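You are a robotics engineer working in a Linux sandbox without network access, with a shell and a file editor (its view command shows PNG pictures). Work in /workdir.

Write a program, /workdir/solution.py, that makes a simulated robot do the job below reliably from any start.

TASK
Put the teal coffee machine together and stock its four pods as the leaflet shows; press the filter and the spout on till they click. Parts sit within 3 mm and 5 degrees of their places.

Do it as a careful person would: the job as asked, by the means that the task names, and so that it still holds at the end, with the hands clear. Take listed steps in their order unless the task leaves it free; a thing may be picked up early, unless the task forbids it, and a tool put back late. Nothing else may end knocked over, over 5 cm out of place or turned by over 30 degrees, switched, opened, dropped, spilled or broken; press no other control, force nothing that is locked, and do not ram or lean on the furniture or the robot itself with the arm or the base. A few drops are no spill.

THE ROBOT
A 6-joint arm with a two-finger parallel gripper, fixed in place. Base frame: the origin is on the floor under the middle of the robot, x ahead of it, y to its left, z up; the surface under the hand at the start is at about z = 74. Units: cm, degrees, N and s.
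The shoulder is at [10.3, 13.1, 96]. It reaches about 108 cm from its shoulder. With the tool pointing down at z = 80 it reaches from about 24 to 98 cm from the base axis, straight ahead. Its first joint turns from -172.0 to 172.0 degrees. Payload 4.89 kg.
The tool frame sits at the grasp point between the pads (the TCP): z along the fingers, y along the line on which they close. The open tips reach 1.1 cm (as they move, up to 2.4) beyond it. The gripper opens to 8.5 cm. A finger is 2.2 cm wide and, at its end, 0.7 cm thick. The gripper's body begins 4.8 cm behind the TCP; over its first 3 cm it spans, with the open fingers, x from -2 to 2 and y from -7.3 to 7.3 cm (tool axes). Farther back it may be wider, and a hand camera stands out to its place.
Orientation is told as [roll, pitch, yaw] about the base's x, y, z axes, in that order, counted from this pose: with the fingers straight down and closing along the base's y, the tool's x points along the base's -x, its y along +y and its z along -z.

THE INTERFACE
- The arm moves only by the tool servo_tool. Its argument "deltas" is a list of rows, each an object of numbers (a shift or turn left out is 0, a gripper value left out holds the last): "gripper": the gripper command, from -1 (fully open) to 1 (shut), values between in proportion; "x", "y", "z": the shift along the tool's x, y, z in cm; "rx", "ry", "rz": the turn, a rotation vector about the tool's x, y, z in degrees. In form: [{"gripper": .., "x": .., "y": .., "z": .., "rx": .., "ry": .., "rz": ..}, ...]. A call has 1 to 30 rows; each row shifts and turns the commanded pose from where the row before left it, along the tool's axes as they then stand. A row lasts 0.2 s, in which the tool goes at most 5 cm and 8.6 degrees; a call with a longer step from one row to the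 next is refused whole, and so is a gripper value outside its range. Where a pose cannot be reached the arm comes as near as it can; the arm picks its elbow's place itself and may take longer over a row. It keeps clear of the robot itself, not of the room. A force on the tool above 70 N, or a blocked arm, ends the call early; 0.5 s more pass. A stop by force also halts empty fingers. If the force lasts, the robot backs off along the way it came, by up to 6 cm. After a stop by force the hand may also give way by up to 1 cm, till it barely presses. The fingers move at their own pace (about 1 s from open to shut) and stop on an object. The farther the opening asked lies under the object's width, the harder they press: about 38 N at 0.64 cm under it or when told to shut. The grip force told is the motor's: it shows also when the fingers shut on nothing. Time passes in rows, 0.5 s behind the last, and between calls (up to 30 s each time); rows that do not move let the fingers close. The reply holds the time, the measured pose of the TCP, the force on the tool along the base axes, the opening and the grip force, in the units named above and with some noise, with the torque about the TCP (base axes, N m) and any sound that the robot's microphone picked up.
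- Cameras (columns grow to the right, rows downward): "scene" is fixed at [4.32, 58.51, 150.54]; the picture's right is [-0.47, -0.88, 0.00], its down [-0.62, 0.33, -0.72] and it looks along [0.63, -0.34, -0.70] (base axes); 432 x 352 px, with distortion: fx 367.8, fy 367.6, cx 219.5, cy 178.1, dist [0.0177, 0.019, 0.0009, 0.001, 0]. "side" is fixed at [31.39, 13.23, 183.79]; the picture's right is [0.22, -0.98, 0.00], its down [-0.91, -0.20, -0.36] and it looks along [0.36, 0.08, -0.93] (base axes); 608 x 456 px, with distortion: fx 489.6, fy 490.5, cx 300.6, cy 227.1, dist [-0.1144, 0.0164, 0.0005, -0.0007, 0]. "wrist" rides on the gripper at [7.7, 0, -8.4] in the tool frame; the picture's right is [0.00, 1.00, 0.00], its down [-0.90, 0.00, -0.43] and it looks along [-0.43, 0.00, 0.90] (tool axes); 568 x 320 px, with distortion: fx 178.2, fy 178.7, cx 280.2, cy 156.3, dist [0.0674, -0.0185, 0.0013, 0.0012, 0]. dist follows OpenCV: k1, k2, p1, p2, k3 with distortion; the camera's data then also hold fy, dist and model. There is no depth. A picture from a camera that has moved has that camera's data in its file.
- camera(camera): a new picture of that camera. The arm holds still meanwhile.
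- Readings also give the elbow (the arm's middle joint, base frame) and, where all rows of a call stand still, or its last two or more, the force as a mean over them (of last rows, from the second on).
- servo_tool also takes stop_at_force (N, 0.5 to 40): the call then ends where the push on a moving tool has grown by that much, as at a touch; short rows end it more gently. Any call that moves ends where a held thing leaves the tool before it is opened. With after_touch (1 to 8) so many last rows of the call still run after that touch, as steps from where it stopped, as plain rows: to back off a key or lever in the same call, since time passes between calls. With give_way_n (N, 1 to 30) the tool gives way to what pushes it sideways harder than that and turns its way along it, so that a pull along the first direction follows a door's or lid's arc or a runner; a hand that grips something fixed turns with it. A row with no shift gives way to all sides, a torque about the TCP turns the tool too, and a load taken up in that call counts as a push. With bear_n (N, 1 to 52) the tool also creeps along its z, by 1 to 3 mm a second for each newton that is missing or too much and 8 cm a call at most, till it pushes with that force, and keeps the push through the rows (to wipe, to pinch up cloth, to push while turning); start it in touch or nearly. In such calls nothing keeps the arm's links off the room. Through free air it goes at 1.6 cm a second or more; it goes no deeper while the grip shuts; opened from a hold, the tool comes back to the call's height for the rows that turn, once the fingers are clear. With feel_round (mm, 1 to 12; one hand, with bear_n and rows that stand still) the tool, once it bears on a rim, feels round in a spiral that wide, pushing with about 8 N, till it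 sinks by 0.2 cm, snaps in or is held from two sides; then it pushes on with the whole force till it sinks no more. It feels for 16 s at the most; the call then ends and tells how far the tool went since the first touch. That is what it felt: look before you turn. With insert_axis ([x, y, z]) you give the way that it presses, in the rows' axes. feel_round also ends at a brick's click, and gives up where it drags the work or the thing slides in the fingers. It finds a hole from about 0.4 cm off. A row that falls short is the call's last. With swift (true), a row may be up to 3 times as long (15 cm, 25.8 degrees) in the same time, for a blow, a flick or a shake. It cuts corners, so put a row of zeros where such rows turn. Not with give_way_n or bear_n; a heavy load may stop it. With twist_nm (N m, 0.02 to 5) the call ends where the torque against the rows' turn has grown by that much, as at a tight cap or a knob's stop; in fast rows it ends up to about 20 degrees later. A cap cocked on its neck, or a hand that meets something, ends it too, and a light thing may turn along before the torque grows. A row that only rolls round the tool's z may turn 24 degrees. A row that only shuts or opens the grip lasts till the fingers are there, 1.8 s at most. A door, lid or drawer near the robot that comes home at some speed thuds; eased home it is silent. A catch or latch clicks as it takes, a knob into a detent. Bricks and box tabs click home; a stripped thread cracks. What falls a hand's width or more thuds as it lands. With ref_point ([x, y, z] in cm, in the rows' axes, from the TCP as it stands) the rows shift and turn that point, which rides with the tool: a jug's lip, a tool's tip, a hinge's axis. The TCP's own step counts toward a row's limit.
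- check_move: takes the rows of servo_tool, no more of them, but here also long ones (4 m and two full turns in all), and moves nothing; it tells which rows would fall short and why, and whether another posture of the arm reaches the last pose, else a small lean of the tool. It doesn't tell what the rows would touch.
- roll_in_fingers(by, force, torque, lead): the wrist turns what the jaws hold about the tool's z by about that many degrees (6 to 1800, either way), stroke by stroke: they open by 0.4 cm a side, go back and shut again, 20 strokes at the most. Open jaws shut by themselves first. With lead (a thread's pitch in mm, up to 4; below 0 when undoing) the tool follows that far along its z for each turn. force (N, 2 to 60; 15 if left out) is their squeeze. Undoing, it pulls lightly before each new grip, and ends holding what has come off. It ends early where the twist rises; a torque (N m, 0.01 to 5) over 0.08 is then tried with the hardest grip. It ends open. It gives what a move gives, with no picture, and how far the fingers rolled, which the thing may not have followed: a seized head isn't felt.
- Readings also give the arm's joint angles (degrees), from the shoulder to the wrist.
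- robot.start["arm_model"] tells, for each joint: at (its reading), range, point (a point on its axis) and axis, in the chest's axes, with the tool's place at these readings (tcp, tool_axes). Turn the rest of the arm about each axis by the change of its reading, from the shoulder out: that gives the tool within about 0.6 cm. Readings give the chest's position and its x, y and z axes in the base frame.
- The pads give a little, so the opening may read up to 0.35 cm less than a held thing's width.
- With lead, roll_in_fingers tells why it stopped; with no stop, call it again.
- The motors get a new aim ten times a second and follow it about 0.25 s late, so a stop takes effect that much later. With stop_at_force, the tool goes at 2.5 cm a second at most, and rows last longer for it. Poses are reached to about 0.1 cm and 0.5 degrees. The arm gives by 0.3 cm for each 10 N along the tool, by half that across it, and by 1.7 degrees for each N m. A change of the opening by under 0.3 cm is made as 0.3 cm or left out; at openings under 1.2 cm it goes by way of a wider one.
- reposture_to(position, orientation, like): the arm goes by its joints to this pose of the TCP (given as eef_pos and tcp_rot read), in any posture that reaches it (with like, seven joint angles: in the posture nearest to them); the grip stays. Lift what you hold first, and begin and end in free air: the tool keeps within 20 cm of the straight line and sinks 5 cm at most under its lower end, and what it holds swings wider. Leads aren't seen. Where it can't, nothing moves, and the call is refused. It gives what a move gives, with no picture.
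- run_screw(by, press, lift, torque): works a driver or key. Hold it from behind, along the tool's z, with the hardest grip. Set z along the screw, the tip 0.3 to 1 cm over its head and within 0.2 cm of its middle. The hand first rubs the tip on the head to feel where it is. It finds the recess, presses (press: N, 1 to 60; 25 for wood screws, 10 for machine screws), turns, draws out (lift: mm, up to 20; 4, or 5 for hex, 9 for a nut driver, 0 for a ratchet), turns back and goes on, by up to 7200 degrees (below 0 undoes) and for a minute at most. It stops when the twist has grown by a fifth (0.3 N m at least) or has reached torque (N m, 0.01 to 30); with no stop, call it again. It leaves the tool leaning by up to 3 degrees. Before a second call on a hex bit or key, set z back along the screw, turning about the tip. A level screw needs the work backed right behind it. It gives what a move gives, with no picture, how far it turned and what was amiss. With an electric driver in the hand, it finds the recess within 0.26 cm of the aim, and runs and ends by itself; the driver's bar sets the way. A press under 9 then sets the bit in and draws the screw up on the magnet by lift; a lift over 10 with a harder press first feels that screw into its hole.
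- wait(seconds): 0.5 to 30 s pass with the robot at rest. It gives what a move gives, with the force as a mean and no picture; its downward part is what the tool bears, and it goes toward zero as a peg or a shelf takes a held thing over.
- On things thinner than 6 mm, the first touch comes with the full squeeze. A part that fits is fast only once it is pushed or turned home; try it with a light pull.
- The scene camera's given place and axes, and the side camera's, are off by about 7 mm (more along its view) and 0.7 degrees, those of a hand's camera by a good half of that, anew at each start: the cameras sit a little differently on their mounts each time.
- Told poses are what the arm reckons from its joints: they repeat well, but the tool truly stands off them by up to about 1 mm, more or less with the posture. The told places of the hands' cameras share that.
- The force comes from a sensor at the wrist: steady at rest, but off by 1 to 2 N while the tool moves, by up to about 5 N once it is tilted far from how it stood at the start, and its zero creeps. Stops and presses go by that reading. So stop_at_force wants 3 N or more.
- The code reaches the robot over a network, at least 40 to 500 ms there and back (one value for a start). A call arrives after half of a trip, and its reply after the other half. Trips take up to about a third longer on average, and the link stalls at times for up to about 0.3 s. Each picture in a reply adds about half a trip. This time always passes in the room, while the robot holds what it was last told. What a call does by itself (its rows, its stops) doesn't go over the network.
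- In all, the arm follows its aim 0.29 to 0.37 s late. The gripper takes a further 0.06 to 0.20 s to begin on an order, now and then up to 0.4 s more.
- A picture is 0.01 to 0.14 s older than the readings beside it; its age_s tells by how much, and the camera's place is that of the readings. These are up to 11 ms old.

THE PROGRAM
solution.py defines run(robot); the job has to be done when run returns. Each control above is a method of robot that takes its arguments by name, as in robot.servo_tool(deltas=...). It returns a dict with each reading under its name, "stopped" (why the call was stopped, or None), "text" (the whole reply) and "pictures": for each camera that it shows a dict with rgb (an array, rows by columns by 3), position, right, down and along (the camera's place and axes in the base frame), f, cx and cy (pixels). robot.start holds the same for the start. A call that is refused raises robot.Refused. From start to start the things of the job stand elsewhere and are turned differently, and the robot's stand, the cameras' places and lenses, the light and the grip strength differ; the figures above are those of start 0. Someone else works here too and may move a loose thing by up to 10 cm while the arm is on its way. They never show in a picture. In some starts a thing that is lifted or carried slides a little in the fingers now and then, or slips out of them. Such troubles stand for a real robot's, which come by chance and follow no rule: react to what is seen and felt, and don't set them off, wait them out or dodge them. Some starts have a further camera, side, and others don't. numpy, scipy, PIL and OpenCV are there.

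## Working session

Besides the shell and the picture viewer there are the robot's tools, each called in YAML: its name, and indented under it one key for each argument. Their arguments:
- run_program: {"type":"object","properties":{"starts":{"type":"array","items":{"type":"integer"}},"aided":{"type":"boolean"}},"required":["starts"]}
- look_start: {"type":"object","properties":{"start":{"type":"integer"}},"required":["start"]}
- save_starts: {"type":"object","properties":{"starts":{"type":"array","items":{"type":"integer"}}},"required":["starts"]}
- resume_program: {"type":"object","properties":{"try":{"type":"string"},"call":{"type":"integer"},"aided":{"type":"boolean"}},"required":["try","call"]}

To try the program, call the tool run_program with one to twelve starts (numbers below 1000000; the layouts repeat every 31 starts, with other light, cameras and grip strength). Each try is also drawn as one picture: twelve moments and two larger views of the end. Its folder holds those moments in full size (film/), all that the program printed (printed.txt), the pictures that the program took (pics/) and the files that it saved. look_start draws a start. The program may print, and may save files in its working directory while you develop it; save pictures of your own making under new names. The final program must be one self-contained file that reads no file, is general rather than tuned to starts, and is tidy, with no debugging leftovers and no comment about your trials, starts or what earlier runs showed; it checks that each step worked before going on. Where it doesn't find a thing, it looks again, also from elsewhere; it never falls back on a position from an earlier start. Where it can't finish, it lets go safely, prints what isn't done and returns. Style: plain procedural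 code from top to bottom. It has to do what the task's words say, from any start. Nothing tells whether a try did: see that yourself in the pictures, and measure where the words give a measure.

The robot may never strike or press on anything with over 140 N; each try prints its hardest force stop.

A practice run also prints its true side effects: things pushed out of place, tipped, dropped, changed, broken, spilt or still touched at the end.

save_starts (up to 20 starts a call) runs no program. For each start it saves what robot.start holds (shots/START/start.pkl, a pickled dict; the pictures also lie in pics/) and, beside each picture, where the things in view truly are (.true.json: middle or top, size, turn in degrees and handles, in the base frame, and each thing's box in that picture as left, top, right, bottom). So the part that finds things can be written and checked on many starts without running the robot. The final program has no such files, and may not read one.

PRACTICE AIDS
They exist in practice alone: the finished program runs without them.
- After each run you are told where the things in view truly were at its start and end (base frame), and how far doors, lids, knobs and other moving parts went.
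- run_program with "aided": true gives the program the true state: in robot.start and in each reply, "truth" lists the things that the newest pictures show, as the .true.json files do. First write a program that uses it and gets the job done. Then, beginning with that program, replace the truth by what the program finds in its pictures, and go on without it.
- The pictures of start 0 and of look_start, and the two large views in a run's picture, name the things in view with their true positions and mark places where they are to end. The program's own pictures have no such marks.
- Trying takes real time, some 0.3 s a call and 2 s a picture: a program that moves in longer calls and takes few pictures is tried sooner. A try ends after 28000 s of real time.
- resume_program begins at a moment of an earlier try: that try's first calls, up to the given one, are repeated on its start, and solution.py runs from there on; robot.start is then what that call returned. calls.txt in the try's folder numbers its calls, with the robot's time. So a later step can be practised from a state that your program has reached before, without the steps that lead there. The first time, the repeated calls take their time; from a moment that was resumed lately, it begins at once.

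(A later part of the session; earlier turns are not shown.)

View /workdir/v/end_g.png

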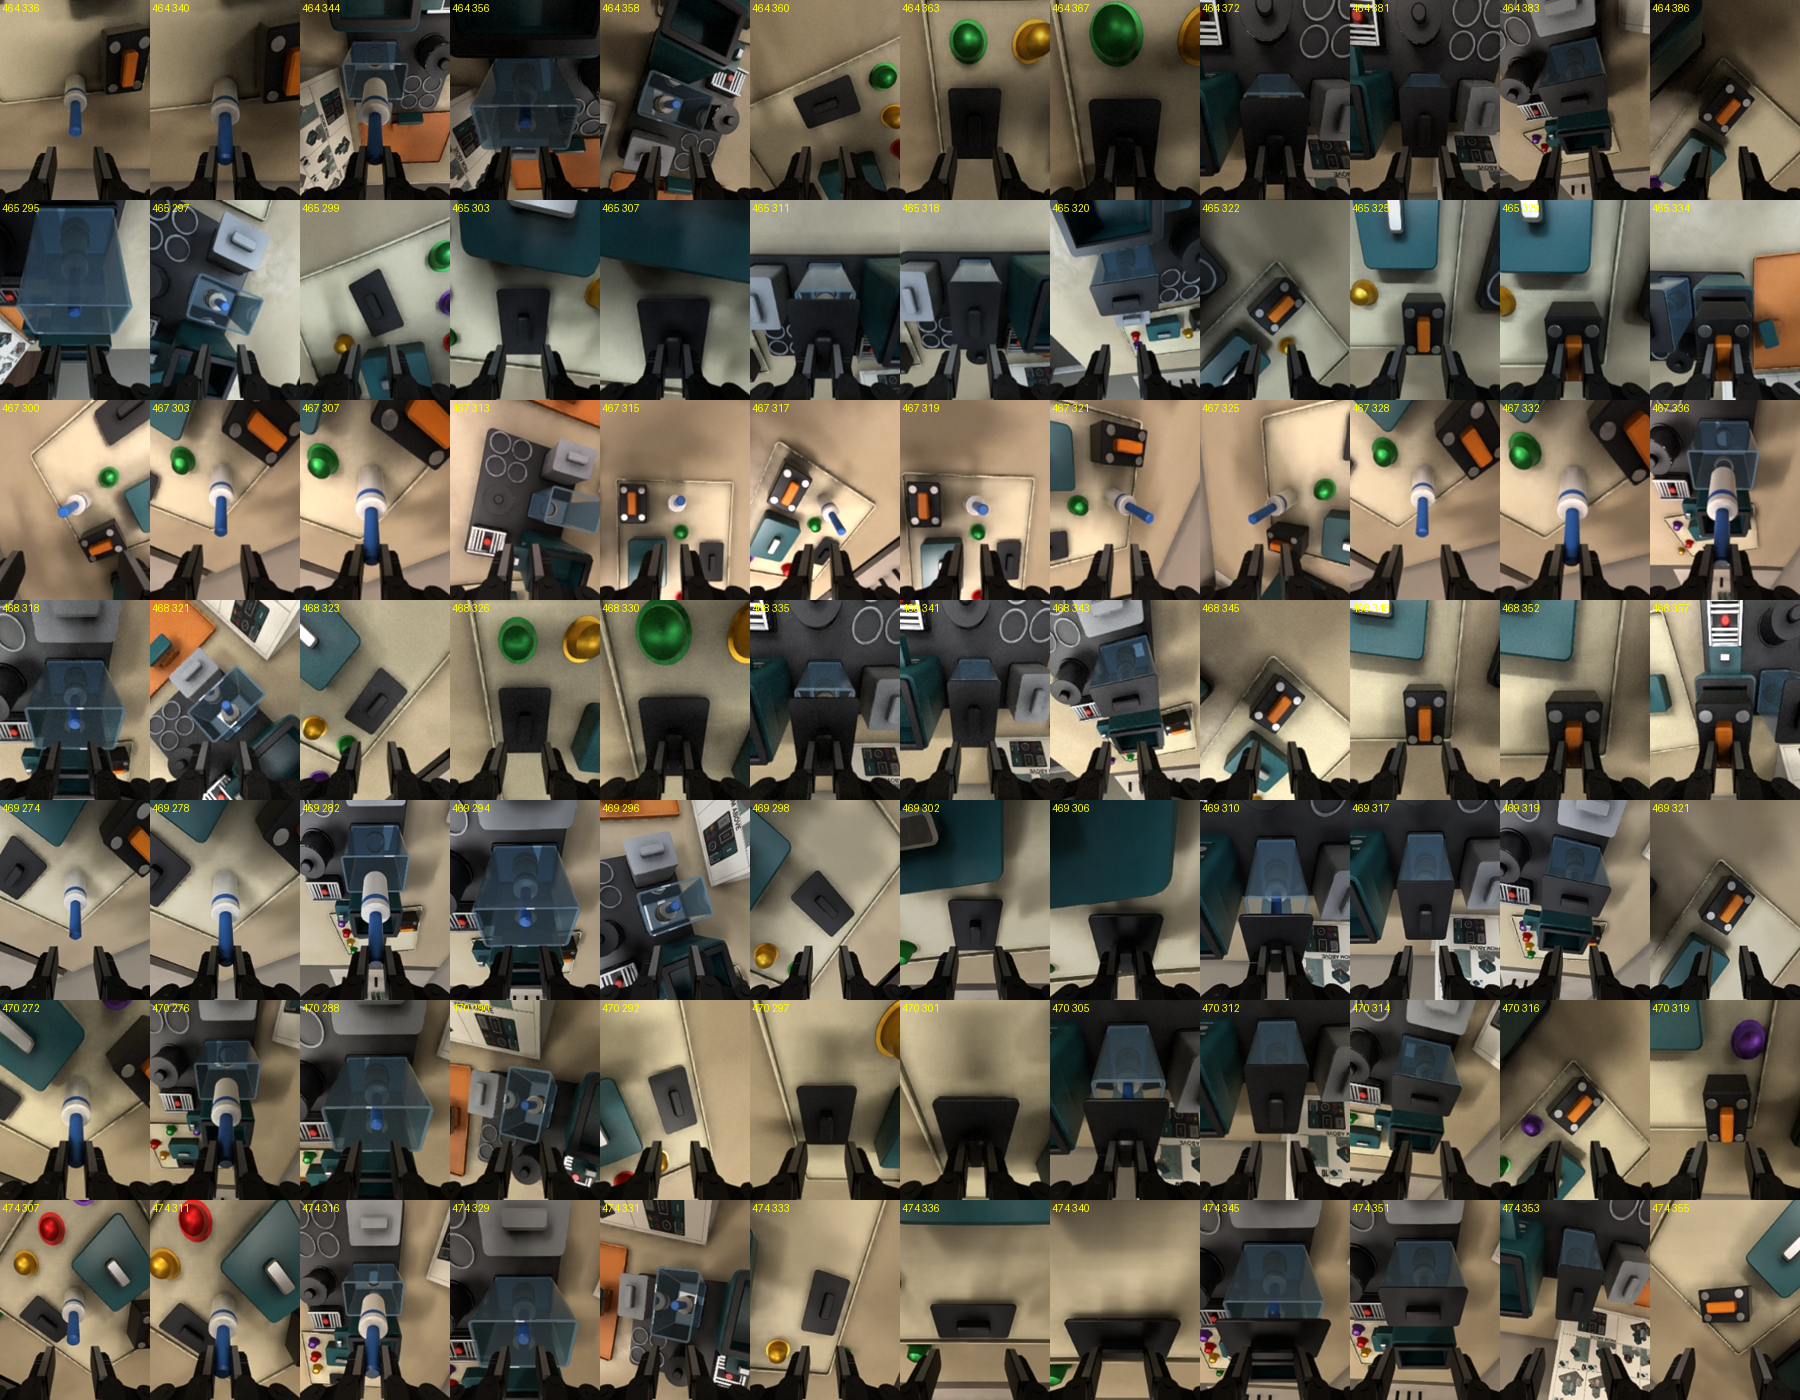

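```bash
cd /workdir && sed -n 1060,1560p solution.py
```

```text
            sunk = max(TABLE - apply(T, MODELS[name].corners)[:, 2].min(), 0) * (name in STEPS)
            shown = pixels / np.hypot(pixels, min(25 * size, 150))
            found.append((fit * np.sqrt(score) * shown / (1 + sunk), name, T))
    return found


def markings(w, views, name, T):
    """How well the views bear out the part's marks at a pose; below 0 if they are missing."""
    if name == 'tank':
        return 2 * likeness(w, views, 'socket', T)[0] - 0.2
    depths = []
    for at, normal, aside, shade in MARKS.get(name, ()):
        points = apply(T, np.array(at) + np.outer(np.arange(-6, 7) / 4, aside) + 0.04 * normal)
        for view in views:
            if unit(eye_of(w, view) - points[6]) @ T[:3, :3] @ normal > 0.3:
                pixels, shown = unhidden(w, view, name, T, points)
                light = (sample(view.image, pixels[None])[0].sum(1) + 15) ** -shade
                if shown[4:9].all():
                    depths.append(1 - min(1, (light[4:9] / np.minimum(light[:5], light[8:])).min()))
    return (sum(depths) - 0.1 * len(depths)) / (len(depths) + 2)


def best_fit(w, views, name, T):
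    """A part's pose, tried at various leans and in every way round that fills the same space."""
    def fitted(start):
        fit = refine(w, views, name, start, [0.4, 0.4, 0.4, 6, 6, 5])
        fit = refine(w, views, name, fit, [0.15, 0.15, 0.15, 2, 2, 2])
        return likeness(w, views, name, fit)[0] + markings(w, views, name, fit), fit

    thing, flips = MODELS[name], [np.eye(3)]
    size = np.ptp(thing.corners, axis=0)
    for flip in Rotation.create_group('O').as_matrix():
        known = [np.abs(spin[:3, :3] - other.T @ flip).max() < 0.1
                 for other in flips for spin in spins(thing.turns)]
        if not any(known) and (np.abs(np.abs(flip) @ size - size) < 0.3 * size).all():
            flips.append(flip)
    leans = turn(np.r_[[Z], np.eye(3), -np.eye(3)], np.array([0] + [22] * 6))
    for turns, pivot in (((np.array(flips)[:, None] @ leans).reshape(-1, 3, 3), thing.centre),
                         (flips, thing.balance), (flips, thing.centre), (leans, thing.centre)):
        starts = T @ pose(pivot) @ pose(rotation=turns) @ pose(-pivot)
        scores, fits = map(np.array, zip(*map(fitted, starts)))
        scores[0] += 0.02       # in doubt, keep to the pose so far
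        T = fits[np.argmax(scores + 0.04 * (angle_between(fits, T) < 45))]
    return T


def note_place(w, name, T):
    """Keep where a thing is.  What is seated on the machine goes with the machine."""
    w.where[name] = T
    if name == 'machine':
        w.where.update({part: T @ place for part, place in w.seated.items()})


def encloses(name, T, point):
    """Whether a point lies within a thing's outer bounds."""
    thing = MODELS[name]
    return (np.abs(apply(inverse(T), point) - thing.centre) < np.ptp(thing.corners, axis=0) / 2).all()


def has_room(w, name, T, doubt=0.35):
    """Whether a thing can be at a pose: on the table, not in another and not behind the leaflet."""
    thing = MODELS[name]
    middle = apply(T, thing.centre)
    if 'leaflet' in w.where and name != 'leaflet':
        x, _, z = apply(inverse(w.where['leaflet']) @ T, thing.corners).T
        (left, right), (front, back) = TABLE_TOP
        along, deep, _ = apply(inverse(bench(w)), middle)
        on_table = left - 2 < along < right + 2 and front < deep < back + 4
        if not on_table or ((np.abs(x) < 20) & (z < -1)).any():
            return False
    for other, place in w.where.items():
        near = length(place[:3, 3] - T[:3, 3]) < 2 * (thing.radius + MODELS[other].radius)
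        if near and other != name and not (name == 'machine' and other in w.seated):
            empty = other in ('hood', 'tank') and name != 'filter'
            around = encloses(name, T, apply(place, MODELS[other].centre)) and other not in w.seated
            nested = encloses(other, place, middle) and (empty or around)
            if nested and other != 'machine' or overlap(name, T, other, place) > doubt:
                return False
    return True


def adopt(w, found, least, doubt=0.35):
    """Take the best matches first, each thing once, and none where another thing is."""
    taken = []
    for merit, name, T in sorted(found, key=lambda item: -item[0]):
        if merit > least and name not in taken and has_room(w, name, T, doubt):
            note_place(w, name, T)
            taken.append(name)
    return taken


def table_spots(w, step, inset):
    """A grid of points on the table."""
    xs, ys = [np.arange(low + inset, high - inset + 0.1, step) for low, high in TABLE_TOP]
    return apply(bench(w), [(x, y, 0) for x in xs for y in ys]) * [1, 1, 0] + TABLE * Z


def sightings(w, views, name, centre, radius):
    """Where near centre the views suggest that a thing rests, on the table or the machine, best first."""
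    if name in STEPS:
        found = matches(w, views, [name], centre, radius, resting_poses)
        if length((centre - w.where['machine'][:3, 3])[:2]) < radius + 18:
            found += matches(w, views, [name], centre, radius, resting_poses, TABLE + PLATE + 0.2)
    else:
        found = matches(w, views, [name], centre, radius, floor=TABLE)
    return sorted([item for item in found if has_room(w, name, item[2], 0.8)], key=lambda item: -item[0])


def best_sighting(w, views, name, centre):
    """The one match near centre that close views bear out best, in a list; empty if there is none."""
    found = sightings(w, views, name, centre, 5)[:1]
    if not found or name not in STEPS:
        return found
    merit, _, T = found[0]
    fitted = best_fit(w, views, name, T)
    gain = (likeness(w, views, name, fitted)[0] + 0.05) / (likeness(w, views, name, T)[0] + 0.05)
    return [(merit * gain, name, fitted)]


def wedged_sighting(w, views, name, centre):
    """The best matches near centre of a part that is caught on others: (merit, name, pose).

    A match loses merit for what it would hide of the known things and yet shows."""
    def support(where):
        scene = SimpleNamespace(mount=w.mount, where=where)
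        fits = [likeness(scene, views, *item) for item in where.items()]
        return sum((fit - 0.3) * pixels for fit, pixels in fits)

    def merit(T):
        if not has_room(w, name, T, 0.8):
            return -1
        pixels_per_cm = sum(view.lens[0, 0] / length(eye_of(w, view) - T[:3, 3]) for view in views)
        return (support({**w.where, name: T}) - without) / (7 * thing.radius * pixels_per_cm)

    def distinct(poses, count):
        kept = np.zeros((0, 4, 4))
        for T in poses:
            near = length(apply(kept, [thing.centre])[:, 0] - apply(T, thing.centre)) < 2
            if (near & (kept[:, :3, 2] @ T[:3, 2] > 0.8)).sum() < 2 and len(kept) < count:
                points = apply(T, thing.skin.solid)
                if abs(min(room_for(w, points[None], 0.0)[0], points[:, 2].min() - TABLE)) < 1.2:
                    kept = np.r_[kept, [T]]
        return kept

    thing, without = MODELS[name], support(w.where)
    found = distinct([T for _, _, T in candidates(w, views, [name], centre, 12, wedged_poses, TABLE)], 400)
    found = [refine(w, views, name, T, [0.4, 0.4, 0.5, 8, 8, 6]) for T in found]
    found = distinct(sorted(found, key=lambda T: -likeness(w, views, name, T)[0]), 60)
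    fits = [best_fit(w, views, name, T) for T in sorted(found, key=merit)[-3:]]
    return [(merit(T), name, T) for T in fits]


def scan(w, name, spots):
    """Look round these spots for a thing.  Returns the views that show it, or None."""
    thing = MODELS[name]
    seen, checked, doubtful = [], [w.mistaken.pop(name)] if name in w.mistaken else [], []
    for spot in spots:
        seen = seen[-3:] + look_round(w, spot + 3 * Z, 24 + thing.radius, [85] if seen else [85, 60])
        for merit, _, T in sightings(w, seen, name, spot, 18)[:2]:
            centre = apply(T, thing.centre)
            if merit > 0.07 and all(length(centre - c) > 3 for c in checked):
                checked.append(centre)
                views = look_round(w, centre, 16 + 1.2 * thing.radius, [80, 55, 55]) or seen
                found = best_sighting(w, views, name, centre)
                if adopt(w, found, 0.25):
                    return views
                doubtful += [(item[0] - length(centre - spots[0]) / 500, item, views) for item in found]
        if spot is spots[0] and name not in w.where:
            views = look_round(w, spot + 8 * Z, 28, [85, 65, 65, 65])
            found = wedged_sighting(w, views, name, spot) if views else []
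            if adopt(w, found, 0.35, 0.8):
                return views
            doubtful += [(item[0], item, views) for item in found]
    for _, item, views in sorted(doubtful, key=lambda entry: -entry[0]):
        if adopt(w, [item], 0.13, 0.8):
            return views
    return None


def search(w, name, near, everywhere=True):
    """Look for a thing round a point, then all over the table, keeping above what isn't found yet."""
    spots = table_spots(w, 17, 8)
    spots = spots[np.argsort(length(spots - near))] if everywhere else []
    lost = [name] + [part for part in STEPS if part not in w.where and not (w.held and w.held.name == part)]
    if not w.held and clearance(w, w.aim[None], WIDEST)[0] > 1:
        set_opening(w, WIDEST)      # out of the middle of the picture
    floor, w.floor = w.floor, TABLE + min(2 * max(MODELS[part].radius for part in lost), 15)
    try:
        return scan(w, name, [near * [1, 1, 0] + TABLE * Z, *spots])
    finally:
        w.floor = floor


def review(w, view, skip=()):
    """Find again whatever this view shows to have left its place."""
    for name in [name for name in w.where if name not in w.seated and name not in skip]:
        thing, T = MODELS[name], w.where[name]
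        shown = unhidden(w, view, name, T, apply(T, thing.skin.at))[1].mean()
        if shown > 0.2 and length(eye_of(w, view) - T[:3, 3]) < 30 + thing.radius:
            fitted = refine(w, [view], name, T, [0.15, 0.15, 0.1, 0.2, 0.2, 1])
            if likeness(w, [view], name, fitted)[0] < 0.2:
                search(w, name, apply(T, thing.centre), everywhere=False)


def survey(w):
    """Find the machine and the leaflet, calibrate the camera on the machine, and find the parts."""
    views, outward = [], (w.aim[:3, 3] - SHOULDER) * [1, 1, 0]
    out_and_up = max(48 - length(outward), 0) * unit(outward) + max(TABLE + 36 - w.aim[2, 3], 0) * Z
    slide(w, shifted(w.aim, out_and_up), 3)
    ahead = pose((52, 0, TABLE + 36), turn(Y, -20) @ DOWNWARD)
    for bearings, least in (((-38, 0, 38), 0.2), ((76, 19, -19, -76), 0.1)):
        for bearing in bearings:
            if travel(w, pose(rotation=turn(Z, bearing)) @ ahead):
                views.append(look(w))
        for name in ('machine', 'leaflet'):
            adopt(w, matches(w, views, [name], (55, 0), 70, floor=TABLE), least)
        if len(w.where) == 2:
            break
    else:
        raise Trouble('the machine and its leaflet were not both found')

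    w.floor = TABLE + 16
    for _ in range(4):
        middle, close = apply(w.where['machine'], 4 * Z), []
        for wrist, elevation in ((-110, 60), (0, 85), (110, 60), (0, 45)):
            close.append(look_at(w, middle, 27, elevation, close, wrist=wrist, ignore=['machine']))
        adopt(w, matches(w, close, ['machine'], middle, 14, floor=TABLE), 0.1)
        told_mount = w.mount
        calibrate(w, close, ['machine'])
        if min(likeness(w, [view], 'machine', w.where['machine'])[0] for view in close) > 0.35:
            break
        w.mount = told_mount

    found, beside = [], apply(inverse(bench(w)), middle)[0]
    for side in (-1, 1):
        tray = [view for x, y in ((28, -26), (28, -10), (41, -8), (41, -24))
                for view in look_round(w, apply(bench(w), (beside + side * x, y, 4)), 26, [85])]
        found += matches(w, tray, list(STEPS), apply(bench(w), (beside + side * 34, -18, 0)), 27)
        close += tray
    adopt(w, found, 0.11)
    calibrate(w, close, [name for name in w.where if name != 'leaflet'])
    adopt(w, matches(w, views + close, ['leaflet'], bench(w)[:3, 3], 6, floor=TABLE), 0.15)
    w.mount_doubt = 0.2
    for name in sorted(set(STEPS) - set(w.where), key=lambda name: (-MODELS[name].radius, name)):
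        guesses = [(merit, T[:3, 3]) for spot in table_spots(w, 30, 8)
                   for merit, _, T in matches(w, views + close, [name], spot, 16) if has_room(w, name, T)]
        w.hint[name] = max(guesses + [(0.05, middle)], key=lambda guess: guess[0])[1]
        search(w, name, w.hint[name])
    w.floor = TABLE + TRAY

# ---------------------------------------------------------------- choosing a grasp

PAD = 1.1           # half the width of a finger pad
POUR = 130          # the tilt at which a vessel is sure to empty


def variants(name, T):
    """The poses that a part's symmetry makes alike.  A round part gets one with a level x axis."""
    turns = MODELS[name].turns
    roll = np.degrees(np.arctan2(-T[2, 0], T[2, 1])) if turns == ROUND and abs(T[2, 2]) < 0.95 else 0.0
    return T @ pose(rotation=turn(Z, roll)) @ spins(turns)


def flat_face(solid, across):
    """Points in a block's middle plane over which its face towards across is flat."""
    axes = [np.linspace(-h, h, 1 + 2 * int(h / step + 0.5)) if not a and h > 0 else [0]
            for h, step, a in zip(solid.half - 0.08, (0.25, 0.25, 0.1), across)]
    points = solid.centre + np.stack(np.meshgrid(*axes), -1).reshape(-1, 3)
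    return points[distance_to(solid, points + across * solid.half) < 0.004]


def pad_places(face, across, tilts):
    """Ways to lay a pad on a face: its tip, the direction it points, and the points it covers."""
    for tilt in tilts:
        inward = turn(across, tilt) @ -(X if across[2] else Z)
        sideways = np.cross(across, inward)
        aside, ahead = face @ sideways, face @ inward
        for offset in 0.6 * np.arange(-12, 13) + aside.mean():
            under = np.abs(aside - offset) < PAD - 0.25
            for depth in (0.7, 1.0, 1.4, 1.9, 2.5) if under.any() else ():
                tip = ahead[under].min() + depth
                yield offset * sideways + tip * inward, inward, face[under & (ahead < tip - 0.15)]


def skewed(tools, degrees):
    """Tool poses turned about the upright through the middle of their pads."""
    middle = tools[..., :3, 3] + tools[..., :3, 2]
    return pose(middle) @ pose(rotation=turn(Z, degrees)) @ pose(-middle) @ tools


def own_room(thing, tools, width, opening):
    """The room between the part and the open hand, where the tips will be once it shuts."""
    balls = hand_balls(round(opening, 1))
    centres = apply(tools, balls[:, :3] + (tip_depth(width) - tip_depth(opening)) * Z)
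    return gap_to(thing.blocks, np.eye(4), centres, balls[:, 3])


@lru_cache(None)
def grasps_of(name):
    """The grasps of a part, in groups of one width: tool poses in the part's frame, and costs."""
    thing, groups = MODELS[name], []
    for solid, across, penalty in thing.holds:
        width = round(2 * solid.half @ across, 2)
        if width > WIDEST - 0.45:
            continue
        lopsided = thing.turns == 1 or solid.centre[:2].any()
        tilts = np.arange(-172.5 if lopsided else 0, 181, 7.5)
        tools, costs = [], []
        for tip, inward, patch in pad_places(flat_face(solid, across), across,
                                             [0] if across[2] and thing.turns == ROUND else tilts):
            middle = patch.mean(0)
            spread = length(patch - middle).mean()
            lever = length((middle - thing.balance) * [1, 1, 0.1])
            if name == 'spout':     # it would swivel if pressed on beside its hole
                lever = 2.5 * length((middle - SPOUT_HOLE)[:2])
            for y in (across, -across) if spread > 0.17 else ():
                tools.append(pose(tip - tip_depth(width) * inward + across * (solid.centre @ across),
                                  np.c_[np.cross(y, inward), y, inward]))
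                costs.append(0.6 / spread + 0.35 * lever + penalty + 3 * (width > 7) + 10 * (width > 7.7))
        tools, costs = np.array(tools), np.array(costs)
        clean = own_room(thing, tools, width, width) > -0.22
        tools, costs = tools[clean], costs[clean]
        for skew in (0, 7, -7, 14, -14, 20, -20) if name == 'tank' and not penalty else (0,):
            opening = min(width + 1.8 + abs(skew) / 10, WIDEST)
            room = own_room(thing, skewed(tools, skew), width, opening)
            total = costs + 2 * (0.4 - room).clip(0) + abs(skew) / 3
            groups.append(SimpleNamespace(width=width, opening=opening, skew=skew,
                                          tools=tools[room > 0.2], costs=total[room > 0.2]))
    return groups


@lru_cache(None)
def landings(name):
    """Poses on a surface at z = 0 from which a part settles safely when it is let go.

    Their costs favour those that leave it upright, then those from which it has little to tip."""
    thing, poses, costs = MODELS[name], [], []
    axes = turn(Z, np.arange(0, 360, 45)) @ X
    for rest in resting_poses(name)[:-1 if name == 'spout' else None]:
        corners = apply(rest, thing.corners) - apply(rest, thing.balance)
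        rolls = thing.turns == ROUND and abs(rest[2, 2]) < 0.9
        frail = (corners[:, 2].min() < -0.75 * thing.radius or rolls) and rest[2, 2] < 0.9
        alike = [rest] if abs(rest[2, 2]) > 0.999 else variants(name, rest)[::1 + thing.turns // ROUND]
        for lean, axis in [(0, X)] + [(lean, axis) for lean in range(10, 70, 10) for axis in axes]:
            lifts = -(turn(axis, np.arange(0, lean + 16, 5.0))[:, 2] @ corners.T).min(1)
            if lean == 0 or (np.diff(lifts) > 0).all():
                leaning = pose(rotation=turn(axis, lean))
                middle = apply(leaning @ rest, thing.centre)
                low = apply(leaning @ rest, thing.corners)[:, 2].min()
                poses += list(shifted(leaning, -np.r_[middle[:2], low]) @ alike)
                costs += [(tilt_of(rest) / 28) ** 2 + lean / 8 + 8 * frail] * len(alike)
    return np.array(poses), np.array(costs)


def tipped(name, degrees):
    """A vessel tipped that far about its middle, every way and at several heights over z = 0."""
    thing = MODELS[name]
    leans = pose(rotation=turn(turn(Z, np.arange(0, 360, 45)) @ X, degrees)) @ pose(-thing.centre)
    return np.concatenate([shifted(leans, (thing.radius + gap) * Z) for gap in (1, 3, 6, 10)])


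def landing_costs(name, grasps, opening, pouring=False):
    """The cost of each landing, or way to pour, for each grasp; infinite where the table is in the way."""
    poses, costs = (tipped(name, POUR), tipped(name, POUR)[:, 2, 3]) if pouring else landings(name)
    balls, table = hand_balls(round(opening, 1)), []
    for T, cost in zip(poses, costs):
        upward = (T @ grasps)[:, 2]
        lowest = (upward[:, :3] @ balls[:, :3].T - balls[:, 3]).min(1) + upward[:, 3]
        clear = lowest > 2 if pouring else (lowest > 0.25) & (upward[:, 2] < -0.3)
        table.append(np.where(clear, cost + 5 * (1 + upward[:, 2]), np.inf))
    return np.transpose(table)


def posture_cost(tools):
    """How awkward the arm stands at tool poses; infinite where it can't take them."""
    joints, able = joints_for(tools)
    q = np.degrees(joints)
    cost = ((1 + tools[..., 2, 2]) * 4 + np.hypot(tools[..., 0, 2], tools[..., 1, 2])
            + (25 - q[..., 2]).clip(0) / 12 + (np.abs(q[..., 5]) - 135).clip(0) / 20
            + (np.abs(q[..., 4] - 90) - 45).clip(0) / 15)
    return np.where(able, cost, np.inf)


def crowding(w, name, stops, opening, cost):
    """Add to cost for tight room at each of the stops; infinite where there is none."""
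    gaps = np.where(np.isfinite(cost), 9.0, -9.0)
    for tools in stops:
        alive = gaps > 0.15
        gaps[alive] = np.minimum(gaps[alive], clearance(w, tools[alive], opening, ignore=[name]))
    return np.where(gaps > 0.15, cost + 2.5 * (1.2 - gaps).clip(0) ** 2, np.inf)


def finger_tips(tools, group):
    return apply(tools, [(0, side * group.opening / 2, tip_depth(group.width)) for side in (-1, 1)])


def plan_move(w, name, direct, pouring=False):
    """The best grasp that takes a part to its seat (direct) or else to a landing; None if none."""
    thing, rise = MODELS[name], STEPS[name].depth + 1.2
    starts = variants(name, w.where[name])
    places = STEPS[name].place @ spins(thing.turns)
    best = SimpleNamespace(cost=np.inf)
    for group in grasps_of(name):
        if group.costs.min() > best.cost:
            continue
        picks = skewed(starts @ group.tools[:, None], group.skew)
        pick_cost = posture_cost(picks)
        for tool, tips in w.balked:
            apart = length(finger_tips(picks, group)[..., None, :] - tips).min((-1, -2))
            pick_cost += 2 * (apart < 2) + 3 * (apart < 2) * (angle_between(picks, tool) < 25)
        puts = w.where['machine'] @ places @ group.tools[:, None]
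        release = min(group.width + 1, WIDEST)
        put_cost = posture_cost(puts) if direct else landing_costs(name, group.tools, release, pouring)
        bound = group.costs + pick_cost.min(1) + put_cost.min(1)
        for batch in np.array_split(np.argsort(bound), 1 + pick_cost.size // 250):
            batch = batch[bound[batch] < best.cost]
            if not len(batch):
                break
            closing = tip_depth(group.width) - tip_depth(group.opening)
            a = crowding(w, name, [picks[batch] @ pose(k * Z) for k in (closing, -2, -4.5)],
                         group.opening, pick_cost[batch])
            a[np.isinf(crowding(w, name, [picks[batch]], group.width, a))] = np.inf     # it would pinch more
            if group.skew:
                turned = (picks[batch] @ inverse(group.tools[batch, None])).reshape(-1, 4, 4)
                room = room_for(w, apply(turned, thing.skin.at), 0.0, [name])
                a[room.reshape(a.shape) < 0.3] = np.inf
            total = group.costs[batch, None] + a.min(1, keepdims=True) + put_cost[batch]
            chosen = picks[batch, a.argmin(1), None]
            if direct:
                wrist_roll = (joints_for(chosen)[0] - joints_for(puts[batch])[0])[..., 5]
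                total += np.abs(wrist_roll) / 3
                stops = [shifted(puts[batch], k * Z) for k in (0, rise / 2, rise, rise + 3)]
                total = crowding(w, name, stops, release - 0.2, total)
            i, j = np.unravel_index(total.argmin(), total.shape)
            if total[i, j] < best.cost:
                best = SimpleNamespace(cost=total[i, j], group=group, grasp=group.tools[batch[i]],
                                       pick=chosen[i, 0], place=places[j] if direct else None)
    return best if np.isfinite(best.cost) else None


def bare_spots(w, name, shun=None):
    """A few spots within easy reach where pictures show a bare surface with room for the part."""
    size = MODELS[name].radius
    spots = table_spots(w, 2, size + 4)
    room = room_for(w, (spots + 2 * Z)[:, None], size + 4, [name])
    cost = (np.abs(length((spots - SHOULDER)[:, :2]) - 60).clip(8) / 2 - room
            + length(spots - w.where.get(name, w.tool)[:3, 3]) / 8)
    if shun is not None:
        cost += (size + 16 - length(spots - shun)).clip(0)
    centre = spots[cost.argmin()]
    views = look_round(w, centre, 30, [85, 70, 70])
    if not views:
        raise Trouble('no bare spot can be seen')
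    for view in views if w.held else ():
        corners = project(w, view, apply(view.load[name], MODELS[name].corners))[0].astype(np.int32)
        view.free = cv2.fillConvexPoly(view.free.astype(np.uint8), cv2.convexHull(corners), 0) > 0
    images, trusts = flat_pictures(w, views, level_grid(centre, 90, 0.3, TABLE))
    rough = 0.5 * (1 - trusts.sum(0))
    for image, trust in zip(images, trusts):
        edges = np.abs(edge_field(cv2.GaussianBlur(image, (0, 0), 0.7)))
        rough += trust * (12 * (edges - 0.4).clip(0) + ~has_colour(image, 'table'))
    steps = np.arange(-45, 46) * 0.3
    cone = (size + 3.5 - np.hypot(steps, steps[:, None])).clip(0)
    rough = cv2.filter2D(np.pad(rough, 1, constant_values=1), -1, cone / cone.sum(),
                         borderType=cv2.BORDER_REPLICATE)
    x, y = (np.rint((spots - centre)[:, :2] / 0.3).astype(int) + 91).clip(0, 182).T
    return spots[np.argsort(cost + 150 * rough[y, x])[:4]]

# ---------------------------------------------------------------- handling the parts


def levelled(T):
    """A pose that is nearly upright, made quite upright."""
    return pose(T[:3, 3], swing(T[:3, 2], Z) @ T[:3, :3]) if tilt_of(T) < 3 else T


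def confirm(w, name, views):
    """Refit a loose part to the views; False if the newest one doesn't show it there."""
    T = levelled(w.where[name])
    lean = 0.3 if tilt_of(T) < 1 and name != 'spout' else 2.0
    spread = [0.25, 0.25, 0.15, lean, lean, 2.5]
    T = refine(w, views, name, T, spread)
    score, pixels = likeness(w, views[-1:], name, T)
    if score < 0.3 and pixels > 20:
        return False
    if score < 0.6 and pixels > 150:    # had it been pushed lengthwise, its sides would still fit
        for shift in np.kron(np.arange(1.2, 5, 0.8)[:, None], [X, -X, Y, -Y]):
            slid = refine(w, views[-1:], name, T @ pose(shift), spread)
            if (np.array(likeness(w, views[-1:], name, slid)) > [score + 0.25, 0.6 * pixels]).all():
                return False
    w.where[name] = T
    return True


def study(w, name):
    """Look at a part from its ends and sides, to tell how it leans and which end is which."""
    thing, T = MODELS[name], w.where[name]
    along = unit(T[:3, 1 if name == 'spout' else 2] * [1, 1, 0] + 1e-3)
    views = []
    for bearing in (90, 0, -90, 180):
        side = unit(turn(Z, bearing) @ along + 0.85 * Z)
```

```bash
cd /workdir && sed -n 1560,2010p solution.py
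```

```text
        side = unit(turn(Z, bearing) @ along + 0.85 * Z)
        with suppress(OutOfReach):
            views.append(look_at(w, apply(T, thing.centre), 13 + thing.radius, 40, side=side, ignore=[name]))
    w.where[name] = best_fit(w, views, name, T)
    return views


def locate(w, name):
    """Look at a part afresh, and for it if it isn't where it was.  Returns views that show it."""
    thing, views = MODELS[name], []
    if name in w.where:
        w.hint[name] = apply(w.where[name], thing.centre)
        for elevation in (72, 55):
            with suppress(OutOfReach):
                views = [look_at(w, w.hint[name], 17 + thing.radius, elevation, views, ignore=[name])]
                review(w, views[0], [name])
                if confirm(w, name, views):
                    break
        else:
            del w.where[name]
    if name not in w.where:
        views = search(w, name, w.hint[name])
        if not views:
            raise Trouble(f'the {name} was not found')
    w.dropped = 0
    if name == 'spout' or tilt_of(w.where[name]) > 8:
        views = study(w, name) or views
        if likeness(w, views, name, w.where[name])[0] < 0.25:
            w.mistaken[name] = apply(w.where.pop(name), thing.centre)
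            raise Trouble(f'something else was taken for the {name}')
    corners = apply(w.where[name], thing.corners)
    w.floor = np.clip(corners[:, 2].min(), TABLE, TABLE + TRAY)
    w.wall = np.clip(apply(inverse(bench(w)), corners)[:, 1].max(), w.wall, WALL_GAP[1])
    return views


def fit_held(w, view, aside, down, swivel):
    """The held part's pose in the hand, fitted to a view within these doubts, and its likeness."""
    name, (_, y, z) = w.held.name, view.tool[:3, :3].T
    downward = unit(0.05 * z - Z + y[2] * y)
    T = refine(w, [view], name, view.tool @ w.held.pose, [aside, 0.03, down, 0.2, swivel, 0.2],
               np.c_[np.cross(y, downward), y, downward], apply(inverse(w.held.pose), Z))
    return inverse(view.tool) @ T, *likeness(w, [view], name, T)


def check_hold(w, view):
    """Follow the held part if it has slid in the fingers, most likely downward and swivelling.

    False if the opening has changed and the part shows nowhere near where it was."""
    best, score, _ = fit_held(w, view, 0.03, 0.03, 0.2)
    for aside, down, swivel in ((0.04, 0.4, 4), (0.08, 1.0, 12), (0.6, 0.6, 8)):
        slid, better, pixels = fit_held(w, view, aside, down, swivel)
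        if better > max(score + 0.045 + 40 * aside / (pixels + 1), 0.35):
            best, score = slid, better
    w.held.slid |= length((best - w.held.pose)[:3, 3]) > 0.15
    w.held.pose = best
    view.load = {w.held.name: view.tool @ best}
    return score > 0.35 or abs(w.width - w.held.width) < 0.15


def pick_up(w, name, plan, views):
    """Close the fingers on a part, after a last look at it from just short of the grasp."""
    group, relative = plan.group, inverse(w.where[name]) @ plan.pick
    w.balked.append((plan.pick, finger_tips(plan.pick, group)))
    set_opening(w, group.opening)
    if not travel(w, plan.pick @ pose(-4.5 * Z)):
        raise Trouble(f'there is no way to the {name}')
    if not confirm(w, name, views + [look(w)]):
        raise Trouble(f'the {name} is no longer where it was')
    goal = w.where[name] @ relative
    for back, stride in ((3.5, 0.5), (0, 0.4)):
        slide(w, goal @ pose(-back * Z), stride, stop_at_force=7, settle=0 if back else 1)
        if length(w.tool[:3, 3] - apply(goal, -back * Z)) > 0.4:
            raise Trouble(f'the fingers met something on their way to the {name}')
    set_opening(w, 0)
    view, skew = look(w), abs(group.skew)
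    T = refine(w, [view], name, skewed(goal, -group.skew / 2) @ inverse(plan.grasp),
               [0.12 + skew / 100] * 2 + [0.08, 0.4, 0.4, 0.7 + skew / 2], pivot=apply(plan.grasp, Z))
    if not -0.6 < w.width - group.width < 0.45 + skew / 12:
        set_opening(w, group.opening)
        rise(w, 5)
        del w.where[name]
        raise Trouble(f'the fingers did not close on the {name}')
    del w.where[name], w.balked[-1]
    w.held = SimpleNamespace(name=name, width=w.width, pose=inverse(w.tool) @ T, slid=False)
    w.floor = TABLE + TRAY
    rise(w, 3)


def rise(w, height):
    """Lift the hand by about that much, by the way with the most room."""
    ways = [way_up(w.aim, direction)[:int(height / 0.6) + 1] for direction in (Z, -w.aim[:3, 2])]
    tools = max(ways, key=lambda way: len(way) * clearance(w, way, w.width, load_points(w)).clip(-1, 1).mean()
                + len(way) + (way is ways[0]))
    servo(w, tools[1:] if len(tools) > 1 else tools)


def let_go(w):
    """Open the fingers a little and draw them clear."""
    name, width = w.held.name, w.held.width
    T, w.held = w.tool @ w.held.pose, None
    set_opening(w, width + 1.0)
    w.where[name], w.aim = T, w.tool
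    rise(w, 5)


def tool_over(w, target, height):
    """The tool's pose that holds the part so high above a target."""
    return shifted(target @ inverse(w.held.pose), height * Z)


def height_over(w, target):
    """How high the held part is above a target."""
    return (w.tool @ w.held.pose)[2, 3] - target[2, 3]


def down_in_tool(w):
    """The downward direction along the tool's axes."""
    return (-w.tool[2, :3]).tolist()


def set_down(w, spots):
    """Put the held part on one of these spots of the table, as upright as the grasp allows."""
    name, release = w.held.name, min(w.held.width + 1, WIDEST)
    poses, sites = landings(name)[0], (pose(spots + TRAY * Z)[:, None] @ spins(12)).reshape(-1, 4, 4)
    for _ in range(3):
        costs = landing_costs(name, inverse(w.held.pose)[None], release)[0]
        good = np.argsort(costs)[:12]
        targets = sites @ poses[good, None]
        tools = tool_over(w, targets, 0)
        cost = (costs[good, None] + posture_cost(tools) + angle_between(tools, w.tool) / 120
                + np.arange(len(sites)) // 12 * 0.3)
        cost = crowding(w, name, [tools, shifted(tools, 3 * Z), tools @ pose(-4 * Z)], release, cost)
        target = targets.reshape(-1, 4, 4)[cost.argmin()]
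        if np.isinf(cost.min()) or not travel(w, tool_over(w, target, 2)):
            break
        before = w.held.pose
        check_hold(w, look(w))
        if angle_between(before, w.held.pose) < 5:
            slide(w, tool_over(w, target, -0.9), 0.12, stop_at_force=4)
            return let_go(w)
    raise Trouble(f'the {name} could not be set down')


def follow_machine(w, views):
    """Refit the machine to the views; if the newest shows it gone, find it and return False."""
    T = refine(w, views, 'machine', w.where['machine'], [0.15, 0.15, 0.08, 0.1, 0.1, 0.4])
    score, pixels = likeness(w, views[-1:], 'machine', T)
    if score > 0.25 or pixels < 100:
        note_place(w, 'machine', T)
        return True
    if not search(w, 'machine', T[:3, 3]):
        raise Trouble('the machine was not found')
    return False


def carry_over(w, name, place):
    """Carry the held part over its place, or else over one that its symmetry makes alike."""
    for alike in place @ spins(min(MODELS[name].turns, 4)):
        seat = w.where['machine'] @ alike
        if clearance(w, tool_over(w, seat, 0)[None], w.width)[0] > 0:
            if travel(w, tool_over(w, seat, STEPS[name].depth + 1.5), feeling=10):
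                return alike
    raise Trouble(f'there is no way to the place of the {name}')


def hover(w, name, place):
    """Bring the held part just over its place, and check on part and machine there."""
    for _ in range(4):
        try:
            place, arrived = carry_over(w, name, place), True
        except Bumped:      # the part may hang lower than it did
            arrived = False
            rise(w, 2)
        view = look(w)
        if not check_hold(w, view):
            raise Trouble(f'the {name} has shifted in the hand')
        if follow_machine(w, [view]) and arrived:
            if clearance(w, tool_over(w, w.where['machine'] @ place, 0)[None], w.width)[0] > 0:
                return place
    raise Trouble(f'the {name} could not be brought over its place')


def ease_off(w):
    """Back away from a push until the hand barely presses."""
    if length(np.array(w.reply['force'])) > 6:
        servo(w, [shifted(w.aim, 0.025 * np.array(w.reply['force']))])
        w.aim = w.tool


def lower_in(w, step, seat):
    """Lower the held part till it touches, work it in if need be, and tell whether it is home."""
    def home(within):
        ease_off(w)
        return w.clicked if step.click else height_over(w, seat) < within

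    def press():
        if height_over(w, seat) > step.depth - 4:   # deeper in, the part doesn't show
            check_hold(w, look(w))
        deeper = shifted(w.aim, -np.clip(height_over(w, seat) + 1.0, 0.5, 2.6) * Z)
        slide(w, deeper, 0.1, stop_at_force=28 if step.click else 12, settle=1)

    w.clicked = False
    slide(w, tool_over(w, seat, step.depth + 0.7), 0.3)
    for height, stride in ((step.depth - 0.8, 0.1), (1.5, 0.35), (-0.5, 0.1)):
        if height < height_over(w, seat):
            if not slide(w, tool_over(w, seat, height), stride, stop_at_force=5, settle=0):
                break
    beside_hole = step.click and height_over(w, seat) > 0.7
    if not home(0.1) and not beside_hole:
        press()
    if not home(0.12) or w.held.slid and step.depth < 1:   # a low rim is hard to tell by height
        servo(w, [w.aim] * 3, bear_n=10, feel_round=4, insert_axis=down_in_tool(w))
        if step.click and not home(0):
            press()
    return home(0.25)


def put_in(w, name, place):
    """Seat the held part on the machine.  Returns the place that it took."""
    try:
        for _ in range(3):
            place = hover(w, name, place)
            if lower_in(w, STEPS[name], w.where['machine'] @ place):
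                let_go(w)
                return place
            height = height_over(w, w.where['machine'] @ place)
            rise(w, STEPS[name].depth + 2 - height)
            if height < -1:     # it has given way in the fingers
                break
        raise Trouble(f'the {name} does not go in')
    except Trouble:
        seat = w.where['machine'] @ place
        if not w.held and length((w.hint[name] - seat[:3, 3])[:2]) < 3:
            w.where[name] = seat    # it slipped right over its place, so look there first
        raise


def sits_right(w, name, place):
    """Whether pictures from two sides show the part in its place; if not, note where it is."""
    thing, step, views = MODELS[name], STEPS[name], [look(w)]
    top = apply(w.where['machine'] @ place, thing.corners[:, 2].max() * Z)
    with suppress(OutOfReach):
        views.append(look_at(w, top, 20, 75 if step.depth > 3 else 50, views, ignore=[name]))
    follow_machine(w, views)
    seat = w.where['machine'] @ place
    flipped = nudged(seat, np.r_[0, 0, 0, 180 * seat[:3, 0]], thing.centre)
    if markings(w, views, name, flipped) > markings(w, views, name, seat) + 0.1 and not step.click:
        w.where[name] = flipped
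        return False
    lean = np.clip(14 / thing.radius, 2, 6)
    T = refine(w, views, name, seat, [0.25, 0.25, 0.25, lean, lean, 3])
    if name.endswith('pod'):    # its ring can pass for its flange, were it sunk in the plate
        T = shifted(T, max(seat[2, 3] - 0.05 - apply(T, thing.corners)[:, 2].min(), 0) * Z)
    w.where[name] = T
    score, pixels = likeness(w, views, name, refine(w, views, name, seat, [0.04, 0.04, 0.06, 0.3, 0.3, 0.5]))
    if pixels < 60:
        return True
    points = outline_in(w, views, name, seat, 1).points
    off = np.percentile(length(points - apply(T @ inverse(seat), points)), 75)
    allowed = 1.0 if step.click else 0.5 if step.depth > 1 else 0.3
    return score > 0.15 and (off < allowed or likeness(w, views, name, T)[0] < score + 0.04)


def drag_out(w, name):
    """Bear on a part with the shut fingers and draw it to where it has more room."""
    thing, T = MODELS[name], w.where[name]
    points, middle = apply(T, thing.skin.at), apply(T, thing.balance)
    shifts = 8 * turn(Z, np.arange(0, 360, 30)) @ X
    now, *later = [room_for(w, points + k * shifts[:, None], 0.0, [name]) for k in (0, 0.2, 0.5, 1)]
    merit = (later[-1] - 10 * (now.clip(0, 0.5) - np.min(later, 0)).clip(0)
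             - np.abs(length((middle + shifts - SHOULDER)[:, :2]) - 60) / 4
             + np.random.random(len(shifts)))       # so that a blocked way isn't tried for ever
    top = points[(thing.skin.normal @ T[2, :3] > 0.8) & ~hidden(middle + 99 * Z, points, w.where)]
    top = top[np.argsort(length((top - middle)[:, :2]))[:15:3]]
    bearing, lean, roll = np.mgrid[0:360:45, 0:41:20, 0:360:45].reshape(3, -1)
    hands = pose(rotation=turn(Z, bearing) @ turn(Y, 180 - lean) @ turn(Z, roll)) @ pose(-tip_depth(0) * Z)
    tools = (pose(top)[:, None] @ hands).reshape(-1, 4, 4)
    cost = posture_cost(tools) + np.repeat(length((top - middle)[:, :2]), len(hands))
    cost = crowding(w, None, [shifted(tools, k * Z) for k in (1.2, 4)], 0, cost)
    set_opening(w, 0)
    for shift in shifts[np.argsort(-merit)[:4]]:
        total = crowding(w, name, [shifted(tools, k * shift) for k in (0, 0.5, 1)], 0, cost)
        if np.isfinite(total).any() and travel(w, shifted(tools[total.argmin()], 2 * Z)):
            slide(w, shifted(w.aim, -2.8 * Z), 0.15, stop_at_force=4)
            start = w.tool
            slide(w, shifted(w.aim, shift), 0.4, bear_n=7, give_way_n=12, insert_axis=down_in_tool(w))
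            w.where[name] = shifted(T, (w.tool - start)[:3, 3] * [1, 1, 0])
            return rise(w, 4)


def finish(w, name, place):
    """Seat the held part, check it, and count it as done."""
    place = put_in(w, name, place)
    if not sits_right(w, name, place):
        raise Trouble(f'the {name} does not sit right')
    w.seated[name], w.balked = place, []
    note_place(w, 'machine', w.where['machine'])


def vessel_round(w, name):
    """The small vessel on the machine that a part lies in, or None."""
    middle = apply(w.where[name], MODELS[name].centre)
    for other in ('drip tray', 'jug', 'pod box'):
        if other != name and other in w.seated and encloses(other, w.where[other], middle):
            return other
    return None


def pour_out(w, name):
    """Lift a vessel off the machine, tip what it holds out on the table, and put it back."""
    contents = [part for part in STEPS if part in w.where and vessel_round(w, part) == name]
    views = locate(w, name)
    plan = plan_move(w, name, direct=False, pouring=True)
    if plan is None:
        raise Trouble(f'no grasp on the {name} lets it be emptied')
    spots = bare_spots(w, name)
    for part in [name, *contents]:
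        w.seated.pop(part, None)
    pick_up(w, name, plan, views)
    for part in contents:
        w.hint[part] = spots[0]
        del w.where[part]
    places = STEPS[name].place @ spins(MODELS[name].turns)
    place = places[angle_between(w.where['machine'] @ places, w.tool @ w.held.pose).argmin()]
    sites = (pose(spots)[:, None] @ spins(12)).reshape(-1, 1, 4, 4)
    stops = np.array([tool_over(w, sites @ tipped(name, lean), 0).reshape(-1, 4, 4)
                      for lean in np.linspace(0, POUR, 8)])
    cost = posture_cost(stops).mean(0) + stops[-1, :, 2, 3] + angle_between(stops[0], w.tool) / 30
    cost = crowding(w, name, stops, w.width, cost)
    way = stops[:, cost.argmin()]
    if np.isinf(cost.min()) or not travel(w, way[0]):
        raise Trouble(f'there is no room to empty the {name}')
    for tool in [*way[1:], *way[::-1]]:
        slide(w, tool, 1.0)
    finish(w, name, place)


def make_room(w, name):
    """Free a part for a grasp: set its nearest neighbour aside if that can help, else drag it out."""
    def gap(other):
        return length(apply(w.where[other], MODELS[other].centre) - middle) - MODELS[other].radius

    middle = apply(w.where[name], MODELS[name].centre)
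    loose = [part for part in STEPS if part in w.where and part not in [name, *w.seated]]
    cleared = SimpleNamespace(**{**vars(w), 'where': {k: T for k, T in w.where.items() if k not in loose}})
    if loose and plan_move(cleared, name, direct=False):
        other = min(loose, key=gap)
        views = locate(w, other)
        plan = plan_move(w, other, direct=False)
        if plan:
            spots = bare_spots(w, other, shun=middle)
            pick_up(w, other, plan, views)
            return set_down(w, spots)
    drag_out(w, name)


def install(w, name):
    """One go at a part: to its place if a single grasp allows it, else to a stopover."""
    views = locate(w, name)
    plan = plan_move(w, name, direct=True)
    if plan is None or plan.cost > 9 and tilt_of(w.where[name]) > 15:
        plan = plan_move(w, name, direct=False) or plan
    if (plan is None or len(w.balked) > 1) and vessel_round(w, name):
        return pour_out(w, vessel_round(w, name))
    if plan is None:
        make_room(w, name)
        raise Trouble(f'no grasp on the {name} can be reached')
    spots = bare_spots(w, name) if plan.place is None else None
    pick_up(w, name, plan, views)
    if plan.place is None:
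        return set_down(w, spots)
    return finish(w, name, plan.place)


def look_over(w):
    """Check that the uncovered parts still sit in their places; those that don't are loose again."""
    views = look_round(w, apply(w.where['machine'], 8 * Z), 28, [85, 65, 65])
    follow_machine(w, views)
    covered = ['brew unit', 'whisk', 'float', 'filter'] + [step.on for step in STEPS.values()]
    for name, place in list(w.seated.items()):
        if name not in covered and not STEPS[name].click:
            T = refine(w, views, name, w.where[name], [0.08, 0.08, 0.08, 0.5, 0.5, 0.5])
            if likeness(w, views, name, T)[0] < 0.4 and not sits_right(w, name, place):
                print(f'{name}: it has left its place')
                del w.seated[name]


def assemble(w):
    """Install the parts in the leaflet's order, starting a part afresh after any trouble."""
    goes, troubled = dict.fromkeys(STEPS, 0), False
    while len(w.seated) < len(STEPS):
        name, began = next(name for name in STEPS if name not in w.seated), w.reply['clock']
        if goes[name] >= 18:
            raise Trouble(f'the {name} could not be put in')
        try:
            if troubled:
                rise(w, 5)
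                follow_machine(w, look_round(w, apply(w.where['machine'], 4 * Z), 34, [80]))
            if w.held:
                set_down(w, bare_spots(w, w.held.name))
            troubled = False
            install(w, name)
        except (Trouble, w.robot.Refused) as trouble:
            print(f'{name}: {trouble}; trying again')
            troubled = True
        goes[name] += 1 + (w.reply['clock'] - began) // 300     # a long search counts for several


def first_knowledge(robot):
    """All that is known of robot and room; the steps pass it round as w and keep it up to date."""
    w = SimpleNamespace(
        robot=robot,
        where={},           # the pose of each thing that is not in the hand
        held=None,          # the part in the hand, with its pose there
        seated={},          # the finished parts, with their places on the machine
        hint={},            # where each part was last seen or felt
        mistaken={},        # where something else was taken for a part
        balked=[],          # grasps that failed on the present part
        clicked=False,      # whether a click was heard
        dropped=0,          # head room to keep over the things while a dropped part is missing
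        floor=TABLE + 27,   # the height that the hand stays above
        wall=WALL_GAP[0],   # how far behind the leaflet the room is known to be free
        mount_doubt=0.5)    # how far the camera may sit from where it is thought to
    note_reply(w, robot.start)
    w.aim = w.tool
    picture = robot.start['pictures']['wrist']
    axes = Rotation.from_matrix(np.transpose([picture[key] for key in ('right', 'down', 'along')]))
    w.mount = inverse(w.tool) @ pose(picture['position'], axes.as_matrix())
    return w


def run(robot):
    """Find everything, put it together, look it over, and draw the hand clear."""
    w = first_knowledge(robot)
    try:
        survey(w)
        for _ in range(3):
            assemble(w)
            look_over(w)
            if len(w.seated) == len(STEPS):
                break
    except (Trouble, robot.Refused) as trouble:
        print(f'Giving up: {trouble}')
    with suppress(Trouble, robot.Refused):
        if w.held:
            slide(w, shifted(w.aim, (TABLE - w.aim[2, 3]) * Z), 0.3, stop_at_force=4)
            let_go(w)
        rise(w, 12)
    missing = [name for name in STEPS if name not in w.seated]
    print('Not done: ' + ', '.join(missing) if missing else 'The machine is put together and stocked.')
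```

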